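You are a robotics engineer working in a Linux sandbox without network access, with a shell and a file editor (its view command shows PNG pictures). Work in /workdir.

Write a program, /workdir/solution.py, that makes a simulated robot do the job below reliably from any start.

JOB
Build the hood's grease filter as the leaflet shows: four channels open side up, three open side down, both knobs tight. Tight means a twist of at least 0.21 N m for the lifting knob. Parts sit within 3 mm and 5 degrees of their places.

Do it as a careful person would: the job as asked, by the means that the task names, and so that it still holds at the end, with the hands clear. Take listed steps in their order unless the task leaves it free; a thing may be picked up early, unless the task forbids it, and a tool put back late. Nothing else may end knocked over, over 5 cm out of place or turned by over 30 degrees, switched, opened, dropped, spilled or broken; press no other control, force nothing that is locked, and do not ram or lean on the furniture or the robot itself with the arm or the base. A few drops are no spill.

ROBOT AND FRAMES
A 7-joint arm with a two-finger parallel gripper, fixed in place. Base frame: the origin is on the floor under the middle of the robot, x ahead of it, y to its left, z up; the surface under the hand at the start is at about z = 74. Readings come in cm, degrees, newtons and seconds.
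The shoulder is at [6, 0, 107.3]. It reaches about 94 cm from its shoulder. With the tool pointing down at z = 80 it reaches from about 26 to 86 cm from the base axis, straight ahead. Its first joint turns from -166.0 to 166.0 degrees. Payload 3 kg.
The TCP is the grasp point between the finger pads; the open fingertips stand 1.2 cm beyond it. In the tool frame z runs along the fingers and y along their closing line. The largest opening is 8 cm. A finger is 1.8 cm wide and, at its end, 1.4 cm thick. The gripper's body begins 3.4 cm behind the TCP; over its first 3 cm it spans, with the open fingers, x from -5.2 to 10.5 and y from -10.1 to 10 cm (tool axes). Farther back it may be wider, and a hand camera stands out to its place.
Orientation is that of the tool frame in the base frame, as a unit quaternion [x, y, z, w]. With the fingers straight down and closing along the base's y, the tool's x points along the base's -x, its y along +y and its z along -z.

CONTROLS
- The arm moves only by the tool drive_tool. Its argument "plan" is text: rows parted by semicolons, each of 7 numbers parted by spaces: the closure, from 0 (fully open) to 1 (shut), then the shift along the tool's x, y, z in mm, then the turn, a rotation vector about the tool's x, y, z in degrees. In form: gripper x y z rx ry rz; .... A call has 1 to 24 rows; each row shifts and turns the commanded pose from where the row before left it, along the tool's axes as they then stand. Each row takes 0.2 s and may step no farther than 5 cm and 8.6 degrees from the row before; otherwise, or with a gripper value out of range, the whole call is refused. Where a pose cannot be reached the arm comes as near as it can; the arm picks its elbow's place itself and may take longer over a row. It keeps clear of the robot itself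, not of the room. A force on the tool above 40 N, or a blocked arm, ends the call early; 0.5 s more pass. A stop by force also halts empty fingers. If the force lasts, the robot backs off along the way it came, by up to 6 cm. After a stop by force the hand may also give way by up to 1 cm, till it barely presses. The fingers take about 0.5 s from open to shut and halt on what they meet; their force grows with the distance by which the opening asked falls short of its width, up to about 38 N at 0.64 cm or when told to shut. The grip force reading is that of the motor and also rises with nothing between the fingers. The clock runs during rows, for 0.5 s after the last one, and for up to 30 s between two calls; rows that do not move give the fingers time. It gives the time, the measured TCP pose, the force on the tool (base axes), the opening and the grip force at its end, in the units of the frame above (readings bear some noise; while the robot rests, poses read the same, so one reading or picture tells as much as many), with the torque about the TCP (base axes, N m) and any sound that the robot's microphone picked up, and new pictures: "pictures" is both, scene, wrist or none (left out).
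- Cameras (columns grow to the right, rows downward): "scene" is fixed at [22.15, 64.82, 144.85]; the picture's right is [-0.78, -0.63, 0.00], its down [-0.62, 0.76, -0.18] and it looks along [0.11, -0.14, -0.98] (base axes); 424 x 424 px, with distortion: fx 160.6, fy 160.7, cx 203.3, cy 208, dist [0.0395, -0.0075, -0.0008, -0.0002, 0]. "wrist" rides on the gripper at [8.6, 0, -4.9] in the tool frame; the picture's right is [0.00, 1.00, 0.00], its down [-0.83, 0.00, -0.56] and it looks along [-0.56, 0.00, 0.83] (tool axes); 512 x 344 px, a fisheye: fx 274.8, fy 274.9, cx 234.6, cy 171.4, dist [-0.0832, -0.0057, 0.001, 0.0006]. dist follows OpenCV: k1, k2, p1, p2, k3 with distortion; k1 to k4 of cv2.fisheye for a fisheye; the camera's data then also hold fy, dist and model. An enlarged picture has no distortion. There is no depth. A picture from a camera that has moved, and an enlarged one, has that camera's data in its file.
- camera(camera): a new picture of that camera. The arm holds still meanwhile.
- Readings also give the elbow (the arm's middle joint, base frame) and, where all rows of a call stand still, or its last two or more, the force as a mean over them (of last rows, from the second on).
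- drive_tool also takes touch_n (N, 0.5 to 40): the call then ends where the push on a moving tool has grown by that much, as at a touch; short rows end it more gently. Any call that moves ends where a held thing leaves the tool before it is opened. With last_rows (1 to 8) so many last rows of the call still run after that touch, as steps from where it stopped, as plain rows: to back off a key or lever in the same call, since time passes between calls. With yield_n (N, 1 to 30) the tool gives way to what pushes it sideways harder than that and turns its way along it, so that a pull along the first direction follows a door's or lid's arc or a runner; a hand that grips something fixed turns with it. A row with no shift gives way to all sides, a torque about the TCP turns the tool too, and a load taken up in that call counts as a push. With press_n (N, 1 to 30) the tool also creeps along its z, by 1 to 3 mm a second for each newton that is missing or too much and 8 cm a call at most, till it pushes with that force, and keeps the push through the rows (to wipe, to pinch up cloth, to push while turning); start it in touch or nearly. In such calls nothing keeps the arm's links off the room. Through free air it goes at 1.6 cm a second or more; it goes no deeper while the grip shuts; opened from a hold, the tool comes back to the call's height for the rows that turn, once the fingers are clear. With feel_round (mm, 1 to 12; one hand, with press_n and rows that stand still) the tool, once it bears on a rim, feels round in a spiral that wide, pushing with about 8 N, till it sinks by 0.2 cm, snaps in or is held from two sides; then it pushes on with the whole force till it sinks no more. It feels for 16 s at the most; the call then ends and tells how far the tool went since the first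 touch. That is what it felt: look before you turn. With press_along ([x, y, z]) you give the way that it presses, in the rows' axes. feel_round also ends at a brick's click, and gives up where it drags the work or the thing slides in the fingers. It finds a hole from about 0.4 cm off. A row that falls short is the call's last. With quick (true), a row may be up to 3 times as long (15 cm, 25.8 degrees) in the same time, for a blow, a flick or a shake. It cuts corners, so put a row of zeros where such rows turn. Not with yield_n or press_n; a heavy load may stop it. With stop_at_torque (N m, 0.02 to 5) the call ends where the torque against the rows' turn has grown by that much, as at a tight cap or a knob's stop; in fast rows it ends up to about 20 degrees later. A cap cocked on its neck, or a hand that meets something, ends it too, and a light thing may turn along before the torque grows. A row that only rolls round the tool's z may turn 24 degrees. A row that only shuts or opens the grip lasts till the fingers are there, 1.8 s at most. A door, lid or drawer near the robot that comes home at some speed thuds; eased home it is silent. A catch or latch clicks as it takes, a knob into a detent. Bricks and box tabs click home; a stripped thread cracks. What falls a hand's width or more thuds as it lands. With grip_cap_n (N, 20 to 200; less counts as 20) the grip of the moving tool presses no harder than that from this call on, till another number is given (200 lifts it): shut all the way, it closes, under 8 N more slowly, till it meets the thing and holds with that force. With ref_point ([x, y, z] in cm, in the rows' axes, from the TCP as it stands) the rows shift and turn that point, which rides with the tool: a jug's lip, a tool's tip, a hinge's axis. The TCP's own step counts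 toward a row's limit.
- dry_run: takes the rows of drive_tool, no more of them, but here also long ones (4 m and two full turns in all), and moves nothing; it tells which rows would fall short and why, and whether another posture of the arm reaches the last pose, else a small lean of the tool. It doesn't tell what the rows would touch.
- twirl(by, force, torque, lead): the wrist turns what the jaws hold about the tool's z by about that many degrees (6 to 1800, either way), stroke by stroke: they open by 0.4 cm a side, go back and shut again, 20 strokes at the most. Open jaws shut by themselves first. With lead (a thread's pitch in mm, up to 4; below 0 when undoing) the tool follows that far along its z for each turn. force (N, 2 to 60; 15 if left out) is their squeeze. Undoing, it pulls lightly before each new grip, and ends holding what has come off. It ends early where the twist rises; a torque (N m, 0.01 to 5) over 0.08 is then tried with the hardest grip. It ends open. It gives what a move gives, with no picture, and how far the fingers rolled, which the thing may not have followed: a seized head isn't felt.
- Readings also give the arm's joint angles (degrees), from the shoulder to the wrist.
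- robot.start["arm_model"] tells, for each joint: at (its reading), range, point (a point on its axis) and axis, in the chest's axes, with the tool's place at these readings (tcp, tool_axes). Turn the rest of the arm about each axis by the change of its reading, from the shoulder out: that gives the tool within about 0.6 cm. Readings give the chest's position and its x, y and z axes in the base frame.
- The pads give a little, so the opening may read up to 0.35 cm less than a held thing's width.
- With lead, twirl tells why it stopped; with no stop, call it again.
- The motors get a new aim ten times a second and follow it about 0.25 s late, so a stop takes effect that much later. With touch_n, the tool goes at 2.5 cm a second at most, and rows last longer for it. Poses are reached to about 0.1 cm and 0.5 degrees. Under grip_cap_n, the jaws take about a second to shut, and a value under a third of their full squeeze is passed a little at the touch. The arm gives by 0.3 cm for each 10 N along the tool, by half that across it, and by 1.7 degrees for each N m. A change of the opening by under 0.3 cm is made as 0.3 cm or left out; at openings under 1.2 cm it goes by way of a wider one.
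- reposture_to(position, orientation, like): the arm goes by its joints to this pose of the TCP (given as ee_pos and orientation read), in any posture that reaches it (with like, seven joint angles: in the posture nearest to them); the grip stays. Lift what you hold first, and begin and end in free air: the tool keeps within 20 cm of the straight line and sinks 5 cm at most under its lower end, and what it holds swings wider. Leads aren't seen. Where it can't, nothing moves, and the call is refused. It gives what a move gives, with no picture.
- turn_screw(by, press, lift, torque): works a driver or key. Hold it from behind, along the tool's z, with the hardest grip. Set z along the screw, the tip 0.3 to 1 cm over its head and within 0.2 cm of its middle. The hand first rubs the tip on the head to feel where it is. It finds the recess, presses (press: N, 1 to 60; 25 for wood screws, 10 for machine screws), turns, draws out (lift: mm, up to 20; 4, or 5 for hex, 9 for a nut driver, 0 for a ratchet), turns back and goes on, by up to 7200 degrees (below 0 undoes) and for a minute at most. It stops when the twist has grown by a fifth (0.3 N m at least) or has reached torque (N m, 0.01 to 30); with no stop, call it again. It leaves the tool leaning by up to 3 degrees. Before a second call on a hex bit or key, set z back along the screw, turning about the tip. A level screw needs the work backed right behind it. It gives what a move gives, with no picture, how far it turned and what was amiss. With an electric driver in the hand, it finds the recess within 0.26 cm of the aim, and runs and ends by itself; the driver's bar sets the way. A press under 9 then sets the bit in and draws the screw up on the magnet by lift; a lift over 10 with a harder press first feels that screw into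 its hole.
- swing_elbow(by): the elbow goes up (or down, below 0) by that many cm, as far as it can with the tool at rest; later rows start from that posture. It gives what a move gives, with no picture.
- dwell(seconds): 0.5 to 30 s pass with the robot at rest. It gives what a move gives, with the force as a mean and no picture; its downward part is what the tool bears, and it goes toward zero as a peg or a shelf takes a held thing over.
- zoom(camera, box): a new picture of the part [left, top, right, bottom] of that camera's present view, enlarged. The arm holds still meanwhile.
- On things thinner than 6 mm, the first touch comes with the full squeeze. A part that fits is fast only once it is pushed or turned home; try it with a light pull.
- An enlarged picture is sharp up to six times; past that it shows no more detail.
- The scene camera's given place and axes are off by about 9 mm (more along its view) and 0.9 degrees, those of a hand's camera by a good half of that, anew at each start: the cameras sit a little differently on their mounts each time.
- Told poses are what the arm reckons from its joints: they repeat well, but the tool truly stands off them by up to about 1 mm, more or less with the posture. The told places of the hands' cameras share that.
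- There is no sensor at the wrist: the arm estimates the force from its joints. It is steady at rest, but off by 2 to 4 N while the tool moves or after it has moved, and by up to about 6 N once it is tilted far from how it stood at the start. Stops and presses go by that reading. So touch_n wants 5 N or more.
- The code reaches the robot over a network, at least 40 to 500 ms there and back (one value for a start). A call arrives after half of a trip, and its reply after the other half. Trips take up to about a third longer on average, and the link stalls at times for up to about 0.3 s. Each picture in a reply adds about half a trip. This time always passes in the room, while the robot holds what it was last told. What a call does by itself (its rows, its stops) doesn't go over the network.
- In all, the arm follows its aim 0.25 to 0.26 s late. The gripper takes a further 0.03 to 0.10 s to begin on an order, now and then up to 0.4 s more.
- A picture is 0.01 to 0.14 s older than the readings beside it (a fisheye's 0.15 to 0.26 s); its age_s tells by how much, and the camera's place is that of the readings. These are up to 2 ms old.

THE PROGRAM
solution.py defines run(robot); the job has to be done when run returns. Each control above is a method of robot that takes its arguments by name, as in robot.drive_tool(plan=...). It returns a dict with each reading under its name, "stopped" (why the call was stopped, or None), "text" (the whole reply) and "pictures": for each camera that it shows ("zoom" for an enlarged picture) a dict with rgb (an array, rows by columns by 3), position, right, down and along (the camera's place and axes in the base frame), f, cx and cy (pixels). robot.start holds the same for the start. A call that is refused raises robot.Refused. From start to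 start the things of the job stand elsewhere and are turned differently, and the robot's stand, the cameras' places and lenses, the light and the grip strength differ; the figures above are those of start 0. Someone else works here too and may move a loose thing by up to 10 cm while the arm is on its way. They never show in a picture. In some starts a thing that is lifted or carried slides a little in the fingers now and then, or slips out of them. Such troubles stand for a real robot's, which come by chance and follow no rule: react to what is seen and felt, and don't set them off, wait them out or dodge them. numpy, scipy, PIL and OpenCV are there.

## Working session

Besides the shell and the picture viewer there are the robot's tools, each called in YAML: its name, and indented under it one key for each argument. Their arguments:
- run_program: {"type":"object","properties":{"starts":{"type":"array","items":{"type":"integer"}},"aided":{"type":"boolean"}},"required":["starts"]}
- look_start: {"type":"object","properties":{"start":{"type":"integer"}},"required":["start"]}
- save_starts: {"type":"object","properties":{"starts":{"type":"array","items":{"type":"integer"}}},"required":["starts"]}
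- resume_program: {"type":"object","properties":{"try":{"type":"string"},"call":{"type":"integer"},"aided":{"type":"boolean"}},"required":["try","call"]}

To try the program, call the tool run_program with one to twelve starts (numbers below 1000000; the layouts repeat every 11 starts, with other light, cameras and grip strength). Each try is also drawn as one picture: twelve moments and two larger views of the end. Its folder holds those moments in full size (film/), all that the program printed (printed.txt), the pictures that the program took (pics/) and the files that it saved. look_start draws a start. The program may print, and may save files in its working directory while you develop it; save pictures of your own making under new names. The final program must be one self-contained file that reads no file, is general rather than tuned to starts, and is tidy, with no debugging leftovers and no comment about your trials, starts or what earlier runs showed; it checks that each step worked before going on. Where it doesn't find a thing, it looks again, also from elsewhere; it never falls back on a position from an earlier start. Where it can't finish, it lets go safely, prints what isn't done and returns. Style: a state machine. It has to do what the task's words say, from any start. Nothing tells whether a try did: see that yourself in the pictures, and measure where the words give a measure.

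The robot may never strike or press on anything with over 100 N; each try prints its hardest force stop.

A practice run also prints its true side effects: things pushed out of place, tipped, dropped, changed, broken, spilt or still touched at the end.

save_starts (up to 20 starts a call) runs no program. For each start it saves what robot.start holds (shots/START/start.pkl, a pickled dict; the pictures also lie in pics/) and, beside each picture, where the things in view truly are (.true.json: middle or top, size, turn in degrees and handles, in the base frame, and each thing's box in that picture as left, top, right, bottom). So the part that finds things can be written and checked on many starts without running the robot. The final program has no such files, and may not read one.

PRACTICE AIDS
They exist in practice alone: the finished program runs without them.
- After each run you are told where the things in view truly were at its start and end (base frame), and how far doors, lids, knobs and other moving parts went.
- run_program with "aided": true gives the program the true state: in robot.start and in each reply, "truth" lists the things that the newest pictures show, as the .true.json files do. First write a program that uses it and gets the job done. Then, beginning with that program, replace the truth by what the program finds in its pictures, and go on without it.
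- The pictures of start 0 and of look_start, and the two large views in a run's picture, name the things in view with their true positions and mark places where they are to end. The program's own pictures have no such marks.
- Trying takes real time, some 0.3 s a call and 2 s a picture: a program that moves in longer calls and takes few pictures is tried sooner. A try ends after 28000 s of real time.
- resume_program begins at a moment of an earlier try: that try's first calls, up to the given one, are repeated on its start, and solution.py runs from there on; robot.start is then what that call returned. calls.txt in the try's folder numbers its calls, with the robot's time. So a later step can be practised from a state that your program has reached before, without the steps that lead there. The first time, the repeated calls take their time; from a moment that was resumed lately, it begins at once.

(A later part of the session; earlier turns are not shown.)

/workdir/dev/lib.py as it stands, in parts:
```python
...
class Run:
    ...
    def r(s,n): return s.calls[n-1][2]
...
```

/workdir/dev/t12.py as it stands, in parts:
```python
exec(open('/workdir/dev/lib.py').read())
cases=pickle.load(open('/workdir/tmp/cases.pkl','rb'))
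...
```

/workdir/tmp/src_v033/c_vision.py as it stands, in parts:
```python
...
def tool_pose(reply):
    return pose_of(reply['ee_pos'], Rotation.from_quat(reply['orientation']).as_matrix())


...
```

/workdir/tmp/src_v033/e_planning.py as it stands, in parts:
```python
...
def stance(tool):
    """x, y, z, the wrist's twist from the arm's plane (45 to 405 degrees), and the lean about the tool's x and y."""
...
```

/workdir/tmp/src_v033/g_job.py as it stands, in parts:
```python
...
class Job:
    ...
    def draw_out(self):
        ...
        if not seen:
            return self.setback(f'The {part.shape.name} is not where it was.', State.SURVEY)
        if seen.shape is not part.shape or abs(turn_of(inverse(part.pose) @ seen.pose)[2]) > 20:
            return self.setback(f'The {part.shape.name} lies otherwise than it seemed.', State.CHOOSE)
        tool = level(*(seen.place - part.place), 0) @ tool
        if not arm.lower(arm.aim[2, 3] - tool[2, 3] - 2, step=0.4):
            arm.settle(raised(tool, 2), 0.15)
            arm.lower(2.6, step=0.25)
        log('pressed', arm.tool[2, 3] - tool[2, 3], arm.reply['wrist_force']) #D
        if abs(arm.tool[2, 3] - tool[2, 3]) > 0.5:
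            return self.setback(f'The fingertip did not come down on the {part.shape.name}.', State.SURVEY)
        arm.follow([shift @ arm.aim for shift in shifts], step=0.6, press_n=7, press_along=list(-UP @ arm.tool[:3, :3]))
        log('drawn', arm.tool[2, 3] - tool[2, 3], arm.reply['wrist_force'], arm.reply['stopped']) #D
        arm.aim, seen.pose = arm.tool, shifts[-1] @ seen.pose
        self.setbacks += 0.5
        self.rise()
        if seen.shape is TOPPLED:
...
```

```bash
cd /workdir && for s in 34 40 43; do echo "=== $s"; awk '/inserted lifting/{f=1} f' runs/035_start$s/log.txt | cut -c1-230 | head -48; done
```

```text
=== 34
308 inserted lifting knob [0.00 -10.80 5.00] 0.99 0.08 d[-0.03 0.04 -1.41 -0.05 0.16 0.11] [-0.60 0.10 0.70]
309 STOP drive_tool stopped in row 3: it sank and bears again, or is held from two sides; the commanded pose is now the measured one
309 FELT 0.12 d[0.49 0.46 -0.63 0.15 -0.14 0.68]
309 == TIGHTEN 11
310 twirl 130.00 2 None [-0.06 0.01 -0.19] [32.45 38.52 81.36] 708.90
313 twirl 130.00 2 None [-0.03 0.00 -0.03] [32.37 38.46 80.67] 720.70
316 twirl 130.00 2 None [0.15 -0.03 -0.07] [32.36 38.46 80.63] 731.30
319 twirl 130.00 2 None [0.07 0.11 -0.10] [32.39 38.50 80.65] 741.90
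322 twirl 130.00 2 None [0.05 -0.07 -0.15] [32.35 38.49 80.66] 753.00
325 twirl 130.00 2 None [0.15 0.04 -0.08] [32.41 38.51 80.67] 763.60
328 twirl 130.00 2 None [0.00 0.07 -0.07] [32.38 38.47 80.69] 774.20
331 twirl 130.00 2 None [0.01 -0.02 -0.10] [32.42 38.50 80.70] 784.80
334 twirl 130.00 2 None [0.06 -0.02 -0.07] [32.38 38.40 80.63] 795.40
337 twirl 130.00 2 None [0.19 0.12 -0.10] [32.40 38.49 80.69] 806.20
340 twirl 130.00 2 None [0.09 -0.05 -0.12] [32.41 38.51 80.68] 816.80
343 twirl 130.00 2 None [0.08 -0.02 -0.10] [32.43 38.44 80.63] 828.00
346 twirl 130.00 2 None [0.03 -0.02 -0.15] [32.42 38.45 80.70] 839.10
349 twirl 130.00 2 None [0.05 -0.10 0.00] [32.41 38.51 80.64] 849.70
352 twirl 130.00 2 None [0.03 0.10 0.00] [32.38 38.43 80.67] 860.30
355 twirl 130.00 2 None [0.00 0.02 0.04] [32.42 38.44 80.65] 870.90
358 twirl 86.00 4 the twist at the wrist rose to the torque asked for [0.05 0.05 -0.05] [32.34 38.54 80.68] 897.00
361 twirl 1.00 2 the twist at the wrist rose to the torque asked for [0.16 0.10 -0.16] [32.33 38.46 80.71] 910.00
361 == VERIFY 11
364 verify 2 d[0.43 -0.39 -0.05 0.00 0.00 0.00] 0.59 0.87
364 SETBACK The lifting knob does not seem to sit in its seat.
364 == SEARCH 11
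364 untwist [-13.10 3.70 60.90 152.20 -6.90 26.30 -110.90]
372 stray  knob0.18  knob-0.01  knob-0.40  knob-0.42  knob-0.45
372 found lifting knob [32.41 38.39 78.99 -0.45 -0.64 2.85] [0.32 -11.42 4.99 -0.17 -0.79 48.62] 0.18 6
372 == RESCUE 11
372 rescue [32.39 38.40 80.69 217.34 0.63 0.46] [0.00 -0.00 1.70 127.28 -127.28 -0.00] 4.10 0.26
375 reached d[0.01 0.02 -0.02 0.17 -0.12 -0.07] [0.60 0.10 1.10]
376 rescue grip 2.92 [1.60 0.30 1.40]
379 == PUT_DOWN 11
379 park [31.32 28.61 74.00 0.00 0.00 120.00]
380 STOP drive_tool stopped in row 6: the held thing left the tool; the commanded pose is now the measured one
380 parked d[3.92 -5.46 -11.17 -0.21 -0.18 79.39] 0.00
380 LOST [31.98 35.30 86.87 163.33 -75.11 -0.18] [2.24 -13.88 12.87 179.65 -5.67 -0.03] stopped in row 6: the held thing left the tool; the commanded pose is now the measured one
380 SETBACK The lifting knob slipped out of the fingers.
380 == SEARCH 11
387 stray  knob0.18  knob-0.03  knob-0.42  knob-0.42  knob-0.44
387 found lifting knob [32.74 35.34 78.99 -0.28 -0.47 -7.48] [2.74 -13.31 4.99 -0.08 -0.56 38.30] 0.18 6
387 == RESCUE 11
387 rescue [32.73 35.35 81.04 209.61 0.49 0.25] [0.00 -0.00 2.05 127.28 -127.28 -0.00] 4.10 0.61
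391 reached d[-0.04 0.06 -0.05 0.00 -0.12 0.07] [0.50 0.40 1.40]
392 rescue grip 2.86 [2.60 0.70 1.20]
395 == PUT_DOWN 11
395 park [31.32 28.61 74.00 0.00 0.00 120.00]
=== 40
305 inserted lifting knob [0.00 -10.80 5.00] 0.95 0.06 d[-0.00 -0.01 -1.45 0.12 -0.13 0.24] [-0.20 0.60 0.40]
306 FELT 0.02 d[-0.31 0.75 -0.58 -0.05 -0.29 0.56]
306 == TIGHTEN 11
307 twirl 128.00 2 None [0.28 -0.09 -0.02] [34.17 34.85 80.96] 771.40
310 twirl 130.00 2 None [0.07 -0.04 0.03] [34.10 34.52 80.67] 782.90
313 twirl 130.00 2 None [0.26 -0.03 -0.04] [34.11 34.58 80.66] 793.60
316 twirl 130.00 2 None [0.24 0.01 0.15] [34.12 34.63 80.62] 804.30
319 twirl 130.00 2 None [0.03 -0.16 0.21] [34.09 34.57 80.71] 815.00
322 twirl 130.00 2 None [-0.12 -0.05 0.02] [34.08 34.55 80.65] 825.80
325 twirl 130.00 2 None [0.02 0.08 -0.08] [34.05 34.56 80.62] 836.60
328 twirl 130.00 2 None [0.02 -0.03 0.06] [34.10 34.58 80.72] 847.30
331 twirl 130.00 2 None [0.09 -0.02 -0.05] [34.09 34.58 80.67] 858.10
334 twirl 130.00 2 None [0.17 -0.08 -0.12] [34.12 34.58 80.61] 868.80
337 twirl 130.00 2 None [0.14 -0.19 0.00] [34.11 34.55 80.68] 879.80
340 twirl 130.00 2 None [0.14 -0.19 -0.08] [34.05 34.52 80.72] 890.80
343 twirl 130.00 2 None [-0.05 0.21 -0.13] [34.01 34.49 80.67] 901.50
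346 twirl 130.00 2 None [0.19 0.03 0.03] [34.11 34.58 80.66] 912.20
349 twirl 130.00 2 None [-0.09 -0.13 -0.01] [34.11 34.60 80.63] 923.10
352 twirl 130.00 2 None [0.02 -0.32 0.11] [34.03 34.54 80.74] 933.80
355 twirl 86.00 3 the twist at the wrist rose to the torque asked for [0.14 -0.11 0.00] [34.10 34.54 80.68] 952.20
358 twirl 0.00 2 the twist at the wrist rose to the torque asked for [0.09 -0.02 0.17] [34.12 34.60 80.70] 965.90
358 == VERIFY 11
361 verify 2 d[-0.04 -0.10 0.50 0.00 0.00 0.00] 0.52 0.83
361 SETBACK The lifting knob does not seem to sit in its seat.
361 == SEARCH 11
361 untwist [-13.30 -1.80 58.00 156.10 3.60 24.70 -118.90]
369 stray  knob0.18  knob0.18  knob-0.41  knob-0.41  knob-0.42
369 found lifting knob [34.15 34.57 79.02 -0.03 -0.51 -3.68] [-0.43 -10.21 5.02 -0.16 -0.50 -32.88] 0.18 6
369 == RESCUE 11
369 rescue [34.14 34.57 81.07 215.46 0.51 0.01] [0.00 -0.00 2.05 127.28 -127.28 -0.00] 4.10 0.59
372 reached d[0.02 0.07 0.09 -0.11 0.06 -0.19] [-1.00 0.10 0.20]
373 rescue grip 2.84 [-0.20 -0.10 0.40]
376 == PUT_DOWN 11
376 park [34.33 27.66 74.00 0.00 0.00 30.00]
378 parked d[0.02 0.09 -5.57 -0.19 -0.55 0.26] 2.81
378 SETBACK The place for the lifting knob is not free.
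380 == PUT_DOWN 11
380 park [34.33 21.69 74.00 0.00 0.00 0.00]
382 parked d[0.08 0.04 -5.67 -0.73 -0.24 0.08] 2.81
382 SETBACK The place for the lifting knob is not free.
384 == PUT_DOWN 11
384 park [40.21 21.69 74.00 0.00 0.00 30.00]
386 parked d[0.05 0.03 -5.77 0.45 -0.13 0.00] 2.81
386 SETBACK The place for the lifting knob is not free.
388 == PUT_DOWN 11
388 park [40.21 15.71 74.00 0.00 0.00 0.00]
390 STOP drive_tool stopped in row 4: the held thing left the tool; the commanded pose is now the measured one
390 parked d[-0.02 -0.10 -7.45 0.00 -0.00 0.16] 0.00
=== 43
326 inserted lifting knob [0.00 -10.80 5.00] 1.00 0.10 d[0.04 -0.04 -1.50 0.12 0.08 -0.05] [-0.20 -0.20 1.80]
327 FELT -0.03 d[0.55 0.84 -0.58 -0.16 -0.28 0.77]
327 == TIGHTEN 11
328 twirl 130.00 2 None [-0.12 -0.06 -0.04] [20.98 28.95 80.79] 876.10
331 twirl 130.00 2 None [-0.07 -0.03 -0.02] [20.95 28.63 80.68] 887.70
334 twirl 130.00 2 None [-0.25 -0.03 -0.03] [20.91 28.72 80.64] 898.60
337 twirl 130.00 2 None [-0.15 0.12 -0.15] [20.86 28.68 80.70] 909.50
340 twirl 130.00 2 None [0.04 0.04 0.03] [20.78 28.73 80.70] 921.10
343 twirl 130.00 2 None [-0.03 0.18 0.05] [20.71 28.59 80.69] 932.30
346 twirl 130.00 2 None [-0.02 0.17 -0.04] [20.11 28.48 80.70] 943.40
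349 twirl 130.00 2 None [0.13 0.20 -0.08] [19.92 28.13 80.62] 955.00
352 twirl 130.00 2 None [0.05 0.14 0.07] [20.07 28.30 80.68] 966.60
355 twirl 130.00 2 None [0.14 -0.18 -0.01] [19.97 28.45 80.56] 978.50
358 twirl 130.00 2 None [0.02 -0.08 -0.02] [19.24 27.95 80.78] 990.50
361 STOP twirl the grip shut on nothing
361 twirl 1.00 1 the grip shut on nothing [-0.13 0.00 -0.05] [21.17 28.66 80.47] 1009.90
362 SETBACK The knob does not get tight.
364 == SEARCH 11
364 untwist [17.80 -7.30 50.10 169.10 20.10 16.50 -115.70]
371 stray  knob0.08  knob-0.17  knob-0.43  knob-0.44  knob-0.49
371 found lifting knob [18.82 29.27 79.22 0.10 -0.73 -0.00] [-1.90 -12.90 5.22 0.39 -0.65 46.58] 0.08 5
371 == RESCUE 11
371 rescue [18.80 29.27 80.92 263.61 0.45 0.58] [0.00 0.00 1.70 173.87 -46.59 -0.00] 4.10 0.48
374 reached d[-0.03 -0.05 -0.09 -0.05 0.03 0.12] [0.00 -0.40 2.00]
375 rescue grip 2.89 [0.80 -1.00 2.10]
378 == PUT_DOWN 11
378 park [7.50 40.60 74.00 0.00 0.00 0.00]
380 parked d[-0.01 0.11 -6.22 0.97 0.09 -0.34] 2.79
380 SETBACK The place for the lifting knob is not free.
382 == PUT_DOWN 11
382 park [7.50 46.49 74.00 0.00 0.00 120.00]
383 STOP drive_tool stopped in row 13: the held thing left the tool; the commanded pose is now the measured one
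383 parked d[-2.14 0.04 -8.41 0.08 -0.25 44.97] 0.00
383 LOST [7.54 44.35 84.11 166.18 68.88 -0.36] [-20.61 -10.73 10.11 125.34 128.92 -0.26] stopped in row 13: the held thing left the tool; the commanded pose is now the measured one
383 SETBACK The lifting knob slipped out of the fingers.
383 == SEARCH 11
390 stray  knob0.13  knob-0.09  knob-0.40  knob-0.41  knob-0.43
390 found lifting knob [7.33 43.08 79.24 -0.40 -0.33 -1.70] [-19.83 -11.77 5.24 -0.25 -0.47 44.88] 0.13 6
390 == RESCUE 11
390 rescue [7.32 43.09 80.94 210.05 0.09 0.51] [0.00 0.00 1.70 155.88 -90.00 -0.00] 4.10 3.00
396 reached d[-0.02 0.02 -0.03 0.01 0.10 0.40] [1.40 -0.80 1.60]
397 rescue grip 2.89 [1.50 -0.50 1.50]
400 == PUT_DOWN 11
400 park [7.50 46.49 74.00 0.00 0.00 0.00]
402 parked d[-0.12 0.08 -6.19 0.91 -0.26 0.00] 2.79
402 SETBACK The place for the lifting knob is not free.
404 == PUT_DOWN 11
404 park [7.50 52.38 74.00 0.00 0.00 0.00]
```

```bash
cd /workdir && for s in 33 34 35 36 37 38 39 40 41 42 43; do echo "== $s"; grep -E "inserted lifting|FELT|SETBACK|STOP" runs/035_start$s/log.txt | cut -c1-170 | head -12; done
```

```text
== 33
24 SETBACK The channel (open side up) is not where it was.
325 inserted lifting knob [0.00 -10.80 5.00] 0.10 0.08 d[0.03 0.02 -0.60 0.20 0.08 -0.05] [-0.80 0.50 2.90]
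398 inserted lifting knob [0.00 10.80 5.00] 0.11 0.06 d[-0.01 0.01 -0.61 -0.13 0.27 0.31] [-2.00 1.10 3.80]
== 34
124 SETBACK The spacer comb (on its side) lies otherwise than it seemed.
196 SETBACK The channel (open side down) did not go in.
212 STOP drive_tool stopped in row 3: it sank and bears again, or is held from two sides; the commanded pose is now the measured one
212 FELT -0.08 d[0.03 -0.16 0.08 -0.17 2.54 -0.10]
308 inserted lifting knob [0.00 -10.80 5.00] 0.99 0.08 d[-0.03 0.04 -1.41 -0.05 0.16 0.11] [-0.60 0.10 0.70]
309 STOP drive_tool stopped in row 3: it sank and bears again, or is held from two sides; the commanded pose is now the measured one
309 FELT 0.12 d[0.49 0.46 -0.63 0.15 -0.14 0.68]
364 SETBACK The lifting knob does not seem to sit in its seat.
380 STOP drive_tool stopped in row 6: the held thing left the tool; the commanded pose is now the measured one
380 SETBACK The lifting knob slipped out of the fingers.
396 STOP drive_tool stopped in row 8: the held thing left the tool; the commanded pose is now the measured one
396 SETBACK The lifting knob slipped out of the fingers.
== 35
302 inserted lifting knob [0.00 -10.80 5.00] 0.17 0.06 d[0.03 0.03 -0.61 -0.04 0.01 -0.22] [0.70 2.40 1.10]
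373 inserted lifting knob [0.00 10.80 5.00] 0.19 0.05 d[-0.01 0.01 -0.64 -0.05 0.20 0.20] [-0.60 2.30 1.40]
== 36
300 FELT 2.88 d[0.29 -0.01 -2.88 -0.12 0.27 1.12]
301 STOP drive_tool stopped in row 3: it sank and bears again, or is held from two sides; the commanded pose is now the measured one
301 FELT 0.45 d[0.59 0.07 -0.45 0.39 0.31 -0.22]
302 SETBACK The end rail did not go in.
334 inserted lifting knob [0.00 -10.80 5.00] 0.10 0.01 d[0.05 0.03 -0.60 0.02 0.25 -0.03] [-0.90 -1.10 0.10]
414 inserted lifting knob [0.00 10.80 5.00] 0.11 0.01 d[-0.01 -0.02 -0.60 0.02 -0.16 -0.06] [-0.90 0.00 0.90]
== 37
126 FELT 1.06 d[-0.23 -0.16 -1.06 0.11 -0.37 -0.83]
127 FELT 1.00 d[0.01 -0.26 -1.00 0.11 -0.38 -0.21]
128 SETBACK The spacer comb did not go in.
145 FELT 0.94 d[-0.11 -0.18 -0.94 0.23 -0.33 1.50]
146 FELT 0.88 d[-0.03 -0.42 -0.88 -0.02 -0.32 4.08]
147 SETBACK The spacer comb did not go in.
164 FELT 0.83 d[-0.19 -0.21 -0.83 0.19 -0.23 1.76]
165 FELT 0.83 d[-0.38 -0.35 -0.82 -0.05 -0.21 4.70]
166 SETBACK The spacer comb did not go in.
210 STOP drive_tool stopped in row 6: the held thing left the tool; the commanded pose is now the measured one
211 SETBACK The spacer comb slipped out of the fingers.
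263 STOP drive_tool stopped in row 5: the held thing left the tool; the commanded pose is now the measured one
== 38
307 inserted lifting knob [0.00 -10.80 5.00] 0.08 0.05 d[0.02 0.04 -0.57 -0.11 -0.03 0.14] [1.10 -0.50 -0.40]
387 inserted lifting knob [0.00 10.80 5.00] 0.11 0.08 d[-0.01 0.00 -0.61 -0.07 -0.09 0.05] [-0.30 -1.80 1.90]
== 39
33 STOP drive_tool stopped in row 24: the force on the tool passed its limit at 40 N (the readings are from after the stop); the commanded pose is now the measured one
60 SETBACK The channel (open side up) is not where it was.
107 STOP drive_tool stopped in row 3: it sank and bears again, or is held from two sides; the commanded pose is now the measured one
107 FELT -0.03 d[-0.03 0.10 0.02 0.25 -0.21 -0.08]
213 STOP drive_tool stopped in row 10: the force on the tool passed its limit at 40 N (the readings are from after the stop); the commanded pose is now the measured one
214 STOP drive_tool stopped in row 2: the force on the tool passed its limit at 51 N (the readings are from after the stop); the commanded pose is now the measured one
216 SETBACK The channel (open side down) did not follow the finger.
312 inserted lifting knob [0.00 -10.80 5.00] 0.12 0.01 d[0.04 0.05 -0.61 -0.06 0.30 -0.08] [-1.20 2.80 0.20]
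388 inserted lifting knob [0.00 10.80 5.00] 0.20 0.09 d[-0.02 0.02 -0.61 -0.02 0.08 -0.09] [1.40 0.50 1.60]
== 40
43 STOP drive_tool stopped in row 1: the force on the tool passed its limit at 40 N (the readings are from after the stop); the commanded pose is now the measured one
119 FELT -0.08 d[-0.32 0.21 -0.06 -0.06 -0.12 -0.39]
149 SETBACK The spacer comb (on its side) lies otherwise than it seemed.
305 inserted lifting knob [0.00 -10.80 5.00] 0.95 0.06 d[-0.00 -0.01 -1.45 0.12 -0.13 0.24] [-0.20 0.60 0.40]
306 FELT 0.02 d[-0.31 0.75 -0.58 -0.05 -0.29 0.56]
361 SETBACK The lifting knob does not seem to sit in its seat.
378 SETBACK The place for the lifting knob is not free.
382 SETBACK The place for the lifting knob is not free.
386 SETBACK The place for the lifting knob is not free.
390 STOP drive_tool stopped in row 4: the held thing left the tool; the commanded pose is now the measured one
390 SETBACK The lifting knob slipped out of the fingers.
412 SETBACK The place for the lifting knob is not free.
== 41
42 SETBACK The channel (open side up) is not where it was.
274 SETBACK The end rail did not go in.
306 inserted lifting knob [0.00 -10.80 5.00] 0.09 0.01 d[0.03 -0.02 -0.59 -0.10 -0.41 -0.23] [-0.30 1.40 -1.00]
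375 inserted lifting knob [0.00 10.80 5.00] 0.49 0.02 d[0.00 0.02 -0.97 0.07 -0.08 -0.02] [-0.20 1.30 -0.20]
376 SETBACK The lifting knob did not go in.
385 inserted lifting knob [0.00 10.80 5.00] 0.48 0.36 d[-0.00 0.00 -0.62 0.01 0.02 0.06] [0.20 0.50 -0.40]
== 42
40 SETBACK The channel (open side up) did not go in.
59 STOP drive_tool stopped in row 5: the held thing left the tool; the commanded pose is now the measured one
59 SETBACK The channel (open side up) slipped out of the fingers.
279 STOP drive_tool stopped in row 5: the held thing left the tool; the commanded pose is now the measured one
279 SETBACK The end rail slipped out of the fingers.
332 STOP drive_tool stopped in row 3: it sank and bears again, or is held from two sides; the commanded pose is now the measured one
332 FELT 0.10 d[0.04 -0.09 -0.15 -0.08 0.20 0.50]
358 inserted lifting knob [0.00 -10.80 5.00] 0.11 0.04 d[0.05 -0.01 -0.57 0.05 0.04 -0.05] [-0.10 -1.60 -1.30]
429 inserted lifting knob [0.00 10.80 5.00] 0.23 0.11 d[0.01 0.00 -0.62 0.12 0.16 0.12] [0.30 -0.90 -0.50]
== 43
89 STOP drive_tool stopped in row 3: the force on the tool passed its limit at 40 N (the readings are from after the stop); the commanded pose is now the measured one
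91 SETBACK The channel (open side up) did not follow the finger.
168 STOP drive_tool stopped in row 4: the held thing left the tool; the commanded pose is now the measured one
168 SETBACK The spacer comb slipped out of the fingers.
326 inserted lifting knob [0.00 -10.80 5.00] 1.00 0.10 d[0.04 -0.04 -1.50 0.12 0.08 -0.05] [-0.20 -0.20 1.80]
327 FELT -0.03 d[0.55 0.84 -0.58 -0.16 -0.28 0.77]
361 STOP twirl the grip shut on nothing
362 SETBACK The knob does not get tight.
380 SETBACK The place for the lifting knob is not free.
383 STOP drive_tool stopped in row 13: the held thing left the tool; the commanded pose is now the measured one
383 SETBACK The lifting knob slipped out of the fingers.
402 SETBACK The place for the lifting knob is not free.
```

```bash
cd /workdir && cat > /tmp/q.py <<'E'
exec(open('/workdir/dev/lib.py').read())
for name,a,b in (('035_start34',304,310),('035_start40',302,307),('035_start43',323,328)):
    R=Run(name)
    for n in range(a,b+1):
        c=R.calls[n-1]; k=dict(c[1]); p=k.pop('plan','')
        print(n,c[0],k,len(p.split(';')),p.split(';')[0]); 
        if n>=b-2: print('   ',R.r(n)['text'].replace('\n',' | ')[:900])
        else: print('   ',R.r(n)['ee_pos'],R.r(n)['wrist_force'],R.r(n)['stopped'])
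    print()
E
python3 /tmp/q.py
```

```text
304 drive_tool {'pictures': 'wrist'} 7 1.000 22.244 -2.978 -0.000 0.000 0.000 -0.070
    [35.57, 39.78, 84.05] [-0.4, -1.3, -0.7] None
305 drive_tool {} 1 1.000 -0.110 28.654 0.000 0.213 -0.142 -0.344
    [32.8, 39.12, 84.03] [-0.2, -0.5, 0.4] None
306 drive_tool {'touch_n': 7} 7 1.000 0.005 0.011 3.059 0.000 0.000 0.000
    [32.79, 39.12, 82.81] [1.5, -0.7, 1.2] None
307 drive_tool {} 4 1.000 0.131 0.582 0.162 0.027 -0.082 -0.019
    [32.7, 39.08, 82.78] [0.6, 0.0, 0.3] None
308 drive_tool {'touch_n': 7} 18 1.000 0.005 0.007 1.933 0.000 0.000 0.000
    time_s: 692.5 | ee_pos: [32.64, 39.08, 82.19] | orientation: [0.789, -0.614, 0.001, -0.001] | wrist_force: [-0.6, 0.1, 0.7] | moment: [0.14, 0.0, -0.12] | finger_gap: 2.92 | grasp_force: 37.9 | joint angles: [40.5, 16.3, 13.6, 142.2, -10.3, 22.2, -41.0] | elbow: [17.29, 12.21, 135.42] | joints allow a turn about the tool's z of: [210.0, -200.0] | chest position: [0.01, 0.01, 107.3] | chest axes: [[1.0, 0.0, 0.0], [0.0, 1.0, 0.0], [0.0, 0.0, 1.0]] | stopped in row 6: the force on the tool changed by as much as was asked; the commanded pose now lies on the row's line, as far along as the tool got
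309 drive_tool {'press_n': 8, 'feel_round': 3} 3 1.000 0.000 0.000 0.000 0.000 0.000 0.000
    time_s: 701.6 | ee_pos: [32.36, 38.48, 81.4] | orientation: [0.786, -0.618, 0.0, -0.004] | wrist_force: [-3.4, -1.9, 2.3] | mean force: [-0.5, -0.53, 8.2] | moment: [0.09, 0.21, -0.12] | finger_gap: 2.92 | grasp_force: 38.0 | joint angles: [40.3, 16.9, 13.4, 143.4, -11.2, 20.1, -40.0] | elbow: [17.6, 12.4, 135.21] | joints allow a turn about the tool's z of: [210.0, -200.0] | the tool went since the first touch: [-0.27, -0.59, 0.01] | chest position: [-0.01, -0.0, 107.3] | chest axes: [[1.0, 0.0001, 0.0001], [-0.0001, 1.0, 0.0001], [-0.0001, -0.0001, 1.0]] | stopped in row 3: it sank and bears again, or is held from two sides; the commanded pose is now the measured one
310 twirl {'by': np.float64(130.0), 'lead': 1, 'force': 15, 'torque': 0.3} 1 
    time_s: 708.9 | ee_pos: [32.45, 38.52, 81.36] | orientation: [0.228, 0.974, 0.001, 0.002] | wrist_force: [0.1, 0.8, 1.6] | mean force: [-0.59, 0.07, 1.68] | moment: [-0.06, 0.01, -0.19] | finger_gap: 4.54 | grasp_force: 0.1 | joint angles: [60.3, 16.5, -4.2, 143.4, 3.0, 20.0, 79.8] | elbow: [14.91, 14.4, 135.3] | chest position: [0.01, 0.01, 107.3] | chest axes: [[1.0, 0.0, 0.0], [0.0, 1.0, 0.0], [0.0, 0.0, 1.0]] | fingers rolled: 130.0 | strokes: 2

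302 drive_tool {'touch_n': 7} 7 1.000 0.005 -0.011 3.406 0.000 0.000 0.000
    [34.77, 34.19, 82.58] [0.9, -0.3, 0.8] None
303 drive_tool {} 4 1.000 -0.351 -0.206 -0.321 0.006 -0.084 0.126
    [34.77, 34.19, 82.59] [0.9, -0.2, 0.7] None
304 drive_tool {} 3 1.000 -0.367 -0.441 -0.288 0.026 -0.119 0.149
    [34.84, 34.27, 82.68] [0.0, -0.1, 0.8] None
305 drive_tool {'touch_n': 7} 18 1.000 0.004 -0.007 1.933 0.000 0.000 0.000
    time_s: 752.9 | ee_pos: [34.86, 34.25, 82.09] | orientation: [-0.7, 0.714, 0.002, 0.001] | wrist_force: [-0.2, 0.6, 0.4] | moment: [0.01, -0.1, 0.14] | finger_gap: 2.9 | grasp_force: 38.9 | joint angles: [52.4, 13.3, -2.2, 147.1, 2.3, 19.5, -40.8] | elbow: [15.6, 11.93, 136.19] | joints allow a turn about the tool's z of: [200.0, -210.0] | chest position: [-0.01, -0.01, 107.3] | chest axes: [[1.0, 0.0, 0.0], [0.0, 1.0, 0.0], [0.0, 0.0, 1.0]] | stops so far: 1, the hardest at 40 N | stopped in row 6: the force on the tool changed by as much as was asked; the commanded pose now lies on the row's line, as far along as the tool got
306 drive_tool {'press_n': 8, 'feel_round': 3} 3 1.000 0.000 0.000 0.000 0.000 0.000 0.000
    time_s: 764.1 | ee_pos: [34.1, 34.57, 81.22] | orientation: [-0.698, 0.716, 0.004, 0.001] | wrist_force: [-2.1, -8.7, 9.8] | mean force: [0.16, -1.42, 7.63] | moment: [0.12, -0.03, 0.03] | finger_gap: 2.87 | grasp_force: 39.3 | joint angles: [52.2, 14.5, -1.1, 147.4, 2.1, 17.9, -39.3] | elbow: [15.9, 12.51, 135.8] | joints allow a turn about the tool's z of: [200.0, -220.0] | the tool went since the first touch: [-0.74, 0.35, -0.01] | chest position: [-0.03, -0.04, 107.3] | chest axes: [[1.0, 0.0, 0.0002], [0.0, 1.0, 0.0003], [-0.0002, -0.0003, 1.0]] | stops so far: 1, the hardest at 40 N
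307 twirl {'by': np.float64(127.64705813689449), 'lead': 1, 'force': 15, 'torque': 0.3} 1 
    time_s: 771.4 | ee_pos: [34.17, 34.85, 80.96] | orientation: [0.333, 0.943, 0.002, -0.002] | wrist_force: [0.2, -0.8, 0.6] | mean force: [-0.15, -1.63, 1.74] | moment: [0.28, -0.09, -0.02] | finger_gap: 4.49 | grasp_force: 0.1 | joint angles: [66.7, 15.8, -13.5, 146.5, 12.6, 18.4, 80.6] | elbow: [14.2, 14.18, 135.49] | chest position: [-0.01, -0.01, 107.3] | chest axes: [[1.0, 0.0, 0.0], [0.0, 1.0, 0.0], [0.0, 0.0, 1.0]] | stops so far: 1, the hardest at 40 N | fingers rolled: 128.0 | strokes: 2

323 drive_tool {'touch_n': 7} 7 1.000 0.017 0.020 3.497 0.000 0.000 0.000
    [21.73, 29.53, 82.48] [1.1, 0.3, 2.7] None
324 drive_tool {} 4 1.000 0.384 0.201 -0.555 -0.046 -0.021 0.060
    [21.73, 29.54, 82.49] [1.1, 0.3, 2.8] None
325 drive_tool {} 3 1.000 0.481 0.371 -0.671 -0.072 -0.047 0.031
    [21.68, 29.44, 82.6] [1.3, 0.7, 1.4] None
326 drive_tool {'touch_n': 7} 18 1.000 0.009 0.010 1.933 0.000 0.000 0.000
    time_s: 856.9 | ee_pos: [21.73, 29.41, 82.1] | orientation: [0.785, -0.619, 0.001, -0.004] | wrist_force: [-0.2, -0.2, 1.8] | moment: [0.19, -0.06, -0.08] | finger_gap: 2.89 | grasp_force: 35.3 | joint angles: [52.9, 0.9, 8.7, 167.8, -1.6, 10.9, -40.4] | elbow: [10.2, 7.71, 138.79] | joints allow a turn about the tool's z of: [160.0, -170.0] | chest position: [0.02, 0.0, 107.29] | chest axes: [[1.0, 0.0, 0.0], [0.0, 1.0, -0.0001], [0.0, 0.0001, 1.0]] | stops so far: 1, the hardest at 40 N | stopped in row 5: the force on the tool changed by as much as was asked; the commanded pose now lies on the row's line, as far along as the tool got
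327 drive_tool {'press_n': 8, 'feel_round': 3} 3 1.000 0.000 0.000 0.000 0.000 0.000 0.000
    time_s: 868.7 | ee_pos: [21.0, 28.71, 81.17] | orientation: [0.781, -0.625, -0.003, -0.004] | wrist_force: [3.6, -8.7, 13.7] | mean force: [-0.16, -0.54, 8.61] | moment: [-0.01, -0.04, 0.01] | finger_gap: 2.86 | grasp_force: 34.2 | joint angles: [51.8, 2.4, 10.1, 169.0, -1.1, 8.2, -39.6] | elbow: [10.7, 8.3, 138.51] | joints allow a turn about the tool's z of: [160.0, -200.0] | the tool went since the first touch: [-0.66, -0.64, -0.02] | chest position: [0.02, -0.05, 107.29] | chest axes: [[1.0, 0.0, 0.0], [0.0, 1.0, 0.0004], [0.0, -0.0004, 1.0]] | stops so far: 1, the hardest at 40 N
328 twirl {'by': np.float64(130.0), 'lead': 1, 'force': 15, 'torque': 0.3} 1 
    time_s: 876.1 | ee_pos: [20.98, 28.95, 80.79] | orientation: [0.236, 0.972, 0.004, -0.004] | wrist_force: [0.7, 0.5, 2.4] | mean force: [1.43, -1.1, 4.15] | moment: [-0.12, -0.06, -0.04] | finger_gap: 4.45 | grasp_force: 0.1 | joint angles: [66.3, 3.6, -2.6, 168.4, 4.9, 7.7, 86.1] | elbow: [10.41, 9.18, 138.3] | chest position: [0.02, -0.01, 107.29] | chest axes: [[1.0, 0.0, 0.0], [0.0, 1.0, 0.0], [0.0, 0.0, 1.0]] | stops so far: 1, the hardest at 40 N | fingers rolled: 130.0 | strokes: 2
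```

```bash
cd /workdir && cat > /tmp/q.py <<'E'
exec(open('/workdir/dev/lib.py').read())
R=Run('035_start43')
for n in range(326,363):
    c=R.calls[n-1]; r=R.r(n)
    print(n,c[0],r['ee_pos'],stance(tool_pose(r))[3:].round(1),r['wrist_force'],r['finger_gap'],r['joint angles'],(r['stopped'] or '')[:40])
print([j['range'] for j in R.start['arm_model']['joints']] if 'joints' in R.start['arm_model'] else R.start['arm_model'])
E
python3 /tmp/q.py; for s in 33 36 38 39; do grep twirl runs/035_start$s/log.txt | awk '{print $(NF-3),$(NF-2),$(NF-1)}' | tr '\n' ' ' | cut -c1-900; echo; done
```

```text
326 drive_tool [21.73, 29.41, 82.1] [221.6   0.4  -0.2] [-0.2, -0.2, 1.8] 2.89 [52.9, 0.9, 8.7, 167.8, -1.6, 10.9, -40.4] stopped in row 5: the force on the tool 
327 drive_tool [21.0, 28.71, 81.17] [220.2   0.1  -0.6] [3.6, -8.7, 13.7] 2.86 [51.8, 2.4, 10.1, 169.0, -1.1, 8.2, -39.6] 
328 twirl [20.98, 28.95, 80.79] [90.1 -0.3  0.6] [0.7, 0.5, 2.4] 4.45 [66.3, 3.6, -2.6, 168.4, 4.9, 7.7, 86.1] 
329 drive_tool [20.98, 28.91, 80.78] [290.2   0.6  -0.3] [0.6, 1.0, 0.9] 4.45 [33.1, 4.1, 26.4, 168.5, -9.6, 7.5, -103.7] 
330 drive_tool [21.0, 28.67, 80.7] [289.6  -0.   -0.1] [-0.4, 0.5, 2.1] 4.45 [33.9, 4.1, 25.0, 168.4, -11.8, 8.1, -101.4] 
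331 twirl [20.95, 28.63, 80.68] [159.8   0.    0. ] [0.2, 0.3, 0.4] 4.59 [52.0, 3.7, 9.2, 168.8, -4.2, 7.6, 23.2] 
332 drive_tool [20.9, 28.66, 80.69] [290.4   0.1  -0. ] [1.2, -0.5, 0.7] 4.59 [24.3, 4.6, 33.1, 168.3, -17.9, 8.1, -97.9] 
333 drive_tool [20.99, 28.75, 80.68] [290.    0.1  -0. ] [1.0, -1.2, 1.1] 4.59 [24.4, 4.7, 33.0, 168.1, -17.8, 8.2, -97.5] 
334 twirl [20.91, 28.72, 80.64] [159.9   0.1   0. ] [0.9, 0.3, 1.6] 4.49 [45.3, 3.9, 15.1, 168.6, -8.1, 7.8, 25.8] 
335 drive_tool [20.92, 28.8, 80.65] [290.4  -0.1   0. ] [0.9, 0.5, 1.1] 4.49 [22.1, 5.0, 34.9, 167.9, -19.5, 8.6, -96.8] 
336 drive_tool [21.03, 28.75, 80.72] [290.1  -0.1  -0.1] [1.0, 0.3, 0.5] 4.49 [21.6, 4.7, 35.6, 168.0, -18.1, 8.7, -97.5] 
337 twirl [20.86, 28.68, 80.7] [159.6   0.    0. ] [0.9, -0.1, 1.1] 4.56 [42.4, 3.7, 17.8, 168.6, -8.3, 7.9, 26.2] 
338 drive_tool [20.86, 28.72, 80.7] [290.    0.2  -0.2] [0.9, 0.5, 1.9] 4.56 [18.8, 5.0, 38.0, 168.2, -20.0, 8.2, -96.3] 
339 drive_tool [21.01, 28.76, 80.7] [290.1   0.3  -0.3] [0.0, -0.1, 0.7] 4.56 [18.8, 5.1, 37.8, 168.0, -20.1, 8.3, -96.2] 
340 twirl [20.78, 28.73, 80.7] [159.7  -0.1  -0.1] [0.7, -0.6, 0.8] 4.62 [41.2, 3.8, 18.9, 168.7, -9.0, 7.6, 26.5] 
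341 drive_tool [20.78, 28.73, 80.71] [290.6   0.    0. ] [0.5, 0.8, 0.7] 4.62 [17.6, 5.1, 39.0, 168.1, -21.8, 8.6, -95.4] 
342 drive_tool [21.02, 28.68, 80.7] [290.1   0.    0. ] [-1.0, -0.2, 1.4] 4.62 [17.6, 5.1, 38.6, 167.9, -21.7, 8.6, -94.9] 
343 twirl [20.71, 28.59, 80.69] [159.7  -0.1  -0. ] [0.4, -0.3, -0.4] 4.45 [39.0, 3.7, 21.1, 168.9, -8.9, 7.7, 26.4] 
344 drive_tool [20.71, 28.65, 80.74] [290.3  -0.1   0. ] [0.5, -0.6, 0.2] 4.45 [16.3, 4.9, 40.3, 168.2, -21.4, 8.7, -95.4] 
345 drive_tool [21.06, 28.73, 80.73] [290.2  -0.1  -0.1] [-0.3, 0.5, 0.1] 4.45 [16.3, 5.2, 39.9, 167.8, -21.6, 9.0, -95.2] 
346 twirl [20.11, 28.48, 80.7] [158.6   0.   -0.1] [2.0, 0.1, 0.4] 4.56 [38.3, 3.4, 22.4, 169.5, -10.1, 7.4, 28.4] 
347 drive_tool [20.2, 28.53, 80.68] [290.6  -0.2   0. ] [0.2, -0.3, -0.7] 4.56 [15.2, 4.8, 42.0, 168.6, -22.4, 8.6, -95.0] 
348 drive_tool [21.02, 28.74, 80.68] [290.4  -0.2   0. ] [-1.4, -0.2, 1.0] 4.56 [15.3, 5.5, 40.5, 167.6, -23.4, 9.2, -94.0] 
349 twirl [19.92, 28.13, 80.62] [158.9  -0.2   0.2] [2.3, -1.4, 0.9] 4.52 [35.6, 3.2, 25.2, 170.1, -9.0, 7.2, 27.1] 
350 drive_tool [19.93, 28.19, 80.67] [290.6  -0.2  -0.2] [0.1, 1.4, 1.3] 4.52 [12.8, 4.4, 44.6, 169.4, -21.1, 8.3, -96.0] 
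351 drive_tool [20.98, 28.72, 80.71] [290.2  -0.4  -0.3] [-0.1, -1.1, -0.3] 4.52 [13.1, 5.5, 42.8, 167.7, -22.4, 9.4, -94.8] 
352 twirl [20.07, 28.3, 80.68] [158.9   0.    0. ] [0.6, -0.1, 0.5] 4.45 [35.6, 3.3, 24.8, 169.8, -10.8, 7.4, 28.7] 
353 drive_tool [20.05, 28.29, 80.67] [290.6  -0.2   0.1] [0.3, 0.0, 0.1] 4.45 [12.7, 4.7, 44.0, 169.0, -24.0, 8.5, -93.7] 
354 drive_tool [20.98, 28.69, 80.71] [289.9  -0.2   0. ] [-0.3, 0.0, 0.1] 4.45 [12.8, 5.5, 42.7, 167.6, -24.6, 9.3, -92.5] 
355 twirl [19.97, 28.45, 80.56] [158.7   0.2   0.1] [-0.1, -0.7, -0.2] 4.56 [35.7, 3.7, 24.3, 169.4, -13.3, 7.6, 30.7] 
356 drive_tool [19.98, 28.46, 80.51] [290.    0.    0.2] [-0.3, 0.4, 1.1] 4.56 [11.4, 5.8, 44.0, 168.4, -29.9, 8.4, -88.9] 
357 drive_tool [21.02, 28.74, 80.63] [289.9   0.3  -0.3] [-0.4, 0.9, 1.0] 4.56 [9.3, 6.3, 45.1, 167.5, -27.4, 9.0, -90.9] 
358 twirl [19.24, 27.95, 80.78] [157.3   0.    0.3] [0.4, 0.4, 0.1] 4.52 [33.2, 2.3, 29.0, 170.9, -8.0, 7.3, 28.1] 
359 drive_tool [19.22, 27.94, 80.76] [290.4   0.1  -0.2] [0.3, 0.2, 0.7] 4.52 [12.4, 3.3, 47.1, 170.7, -16.2, 7.4, -99.5] 
360 drive_tool [21.02, 28.74, 80.72] [290.6   0.6  -0. ] [-1.2, -0.7, 1.1] 4.52 [14.9, 5.4, 40.7, 168.0, -23.4, 8.1, -94.3] 
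361 twirl [21.17, 28.66, 80.47] [281.9   0.    0. ] [0.2, 0.1, 1.2] 0.0 [17.8, 6.0, 37.2, 167.5, -25.1, 8.5, -84.3] the grip shut on nothing
362 drive_tool [21.17, 28.66, 80.47] [281.9   0.    0. ] [0.2, 0.3, 1.2] 3.91 [17.8, 6.0, 37.2, 167.5, -25.1, 8.5, -84.3] 
{'at': [34.94, -21.11, 0.41, 145.06, 0.2, 56.1, 35.18], 'range': [[-164.0, 164.0], [-99.0, 99.0], [-164.0, 164.0], [6.0, 174.0], [-164.0, 164.0], [-33.0, 179.0], [-209.0, 119.0]], 'point': [[6.0, 0.0, 0.0], [6.0, 0.0, 0.0], [-3.33, -6.52, 29.48], [2.94, -2.06, 32.45], [32.72, 18.99, 17.85], [32.72, 18.99, 17.85], [39.9, 24.06, 7.15]], 'axis': [[0.0, 0.0, 1.0], [-0.5728, 0.8197, 0.0], [-0.2953, -0.2063, 0.9329], [-0.5782, 0.8159, -0.0026], [0.6777, 0.4785, -0.5584], [-0.5766, 0.8171, 0.0004], [-0.0009, -0.0002, -1.0]], 'slides': [False, False, False, False, False, False, False], 'tcp': [39.89, 24.06, -2.85], 'tool_axes': [[-1.0, -0.0004, 0.0009], [-0.0004, 1.0, -0.0002], [-0.0009, -0.0002, -1.0]]}
[41.18 38.14 81.18] [41.19 38.10 80.68] [41.17 38.09 80.61] [41.15 38.08 80.71] [41.24 38.11 80.67] [41.21 38.11 80.62] [41.26 38.16 80.72] [41.20 38.10 80.68] [41.16 38.07 80.60] [41.16 38.05 80.66] [41.17 38.09 80.76] [41.20 38.11 80.56] [41.24 38.13 80.71] [41.19 38.07 80.69] [41.22 38.11 80.64] [41.17 38.07 80.73] [41.23 38.12 80.71] [41.19 38.14 80.69] [27.25 54.49 81.22] [27.23 54.51 80.63] [27.20 54.48 80.66] [27.21 54.43 80.69] [27.23 54.48 80.67] [27.30 54.56 80.69] [27.28 54.51 80.66] [27.20 54.46 80.64] [27.22 54.44 80.76] [27.19 54.40 80.60] [27.24 54.45 80.69] [27.25 54.51 80.71] [27.22 54.51 80.64] [27.27 54.50 80.63] [27.20 54.46 80.69] [27.24 54.50 80.71] [27.25 54.50 80.65] [27.28 54.54 80.69] 

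[26.48 30.59 81.26] [26.43 30.66 80.66] [26.43 30.64 80.68] [26.43 30.65 80.65] [26.43 30.66 80.64] [26.48 30.70 80.68] [26.47 30.71 80.72] [26.44 30.65 80.65] [26.46 30.69 80.61] [26.40 30.65 80.69] [26.45 30.68 80.63] [26.49 30.70 80.73] [26.43 30.67 80.62] [26.41 30.60 80.71] [26.46 30.72 80.67] [26.38 30.64 80.62] [26.40 30.68 80.76] [26.32 30.67 80.69] [41.38 46.22 81.27] [41.37 46.21 80.63] [41.36 46.21 80.69] [41.38 46.24 80.65] [41.34 46.24 80.69] [41.37 46.26 80.65] [41.41 46.27 80.62] [41.46 46.27 80.73] [41.42 46.23 80.67] [41.36 46.22 80.64] [41.38 46.23 80.65] [41.44 46.28 80.70] [41.39 46.26 80.63] [41.37 46.26 80.66] [41.40 46.21 80.70] [41.38 46.23 80.64] [41.35 46.24 80.69] [41.27 46.21 80.72] 

[20.78 31.86 81.19] [20.79 31.89 80.59] [20.80 31.92 80.68] [20.75 31.90 80.65] [20.78 31.97 80.77] [20.75 31.93 80.63] [20.76 31.88 80.73] [20.76 31.89 80.66] [20.77 31.90 80.72] [20.73 31.84 80.66] [20.80 31.94 80.60] [20.78 31.91 80.72] [20.77 31.89 80.65] [20.82 31.93 80.69] [20.78 31.90 80.63] [20.78 31.92 80.67] [20.77 31.89 80.73] [20.82 31.86 80.73] [36.34 46.86 81.19] [36.34 46.89 80.72] [36.37 46.87 80.67] [36.29 46.84 80.65] [36.37 46.95 80.66] [36.34 46.90 80.66] [36.38 46.91 80.67] [36.42 46.90 80.64] [36.38 46.88 80.71] [36.34 46.85 80.68] [36.36 46.86 80.59] [36.40 46.88 80.73] [36.37 46.83 80.70] [36.37 46.85 80.62] [36.41 46.92 80.74] [36.40 46.92 80.58] [36.35 46.80 80.74] [36.31 46.81 80.68] 

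[47.25 -1.78 81.30] [47.34 -1.75 80.64] [47.33 -1.73 80.70] [47.34 -1.75 80.64] [47.33 -1.75 80.69] [47.29 -1.73 80.64] [47.24 -1.70 80.71] [47.27 -1.76 80.69] [47.27 -1.74 80.62] [47.28 -1.73 80.65] [47.27 -1.75 80.70] [47.22 -1.74 80.64] [47.24 -1.74 80.72] [47.25 -1.72 80.61] [47.28 -1.74 80.65] [47.28 -1.72 80.73] [47.27 -1.64 80.59] [47.24 -1.68 80.71] [49.07 19.80 81.37] [49.10 19.78 80.67] [49.08 19.80 80.59] [49.06 19.80 80.72] [49.07 19.76 80.62] [49.10 19.76 80.70] [49.08 19.77 80.71] [49.16 19.79 80.66] [49.13 19.78 80.59] [49.10 19.77 80.68] [49.05 19.75 80.64] [49.04 19.75 80.72] [49.13 19.77 80.67] [49.03 19.76 80.64] [49.07 19.75 80.66] [49.06 19.78 80.65] [49.11 19.85 80.69] [49.04 19.83 80.71] 
```

```bash
cd /workdir && for x in "39 28 36" "39 205 218" "40 38 47" "43 82 93"; do set -- $x; echo "== $1"; awk -v a=$2 -v b=$3 '$1>=a && $1<=b' runs/035_start$1/log.txt | cut -c1-200; done
```

```text
== 39
28 held d[-0.01 -0.05 0.06 0.37 -0.02 -0.37] 0.83
28 frame d[-0.00 0.02 0.00 0.00 0.00 0.09] [0.57]
28 == INSERT 0
33 STOP drive_tool stopped in row 24: the force on the tool passed its limit at 40 N (the readings are from after the stop); the commanded pose is now the measured one
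33 inserted channel (open side up) [-9.00 0.00 0.30] -0.02 0.07 d[-0.01 0.13 0.02 0.04 0.03 -0.11] [-2.20 1.50 -0.20]
34 == VERIFY 0
== 39
205 inserted channel (open side down) [-6.00 0.00 2.40] -0.07 0.01 d[-0.01 -0.02 0.08 0.05 0.04 0.11] [-0.70 2.70 1.00]
206 == VERIFY 7
209 verify 2 d[0.01 0.00 0.17 -1.97 1.03 0.26] 0.35 0.88
209 == CHOOSE 8
209 == DRAW_OUT 8
209 draw channel (open side down) [41.26 -9.17 76.80 195.00 -0.00 -0.00] 2 [-1.70 -3.40 0.00]
210 again channel (open side down) d[-1.75 0.06 0.00 0.00 0.00 -0.20] 0.35
213 STOP drive_tool stopped in row 10: the force on the tool passed its limit at 40 N (the readings are from after the stop); the commanded pose is now the measured one
213 pressed 0.03 [-2.00 1.40 1.40]
214 STOP drive_tool stopped in row 2: the force on the tool passed its limit at 51 N (the readings are from after the stop); the commanded pose is now the measured one
214 drawn 0.02 [-1.30 2.70 0.20] stopped in row 2: the force on the tool passed its limit at 51 N (the readings are from after the stop); the commanded pose is now the measured one
216 again channel (open side down) d[-0.78 1.20 0.00 0.00 0.00 -6.01] -0.32
216 SETBACK The channel (open side down) did not follow the finger.
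216 == SURVEY 8
== 40
42 inserted channel (open side up) [-9.00 0.00 0.30] 0.19 0.21 d[0.05 -0.06 -0.19 -0.13 -0.15 -0.20] [1.00 -1.20 -0.60]
43 STOP drive_tool stopped in row 1: the force on the tool passed its limit at 40 N (the readings are from after the stop); the commanded pose is now the measured one
43 == VERIFY 0
46 verify 2 d[0.02 0.06 0.06 0.43 0.30 -0.68] 0.21 0.74
46 == CHOOSE 1
46 == PICK 1
47 again channel (open side up) d[-0.28 -0.44 0.00 0.00 0.00 -0.56] 0.24
== 43
85 again channel (open side up) d[0.07 0.32 0.00 0.00 0.00 0.32] 0.43
88 pressed -0.11 [1.20 0.00 3.50]
89 STOP drive_tool stopped in row 3: the force on the tool passed its limit at 40 N (the readings are from after the stop); the commanded pose is now the measured one
89 drawn -0.10 [0.30 -0.90 0.80] stopped in row 3: the force on the tool passed its limit at 40 N (the readings are from after the stop); the commanded pose is now the measured one
91 again channel (open side up) d[0.56 -0.77 0.00 0.00 0.00 3.36] -0.29
91 SETBACK The channel (open side up) did not follow the finger.
91 == SURVEY 3
```

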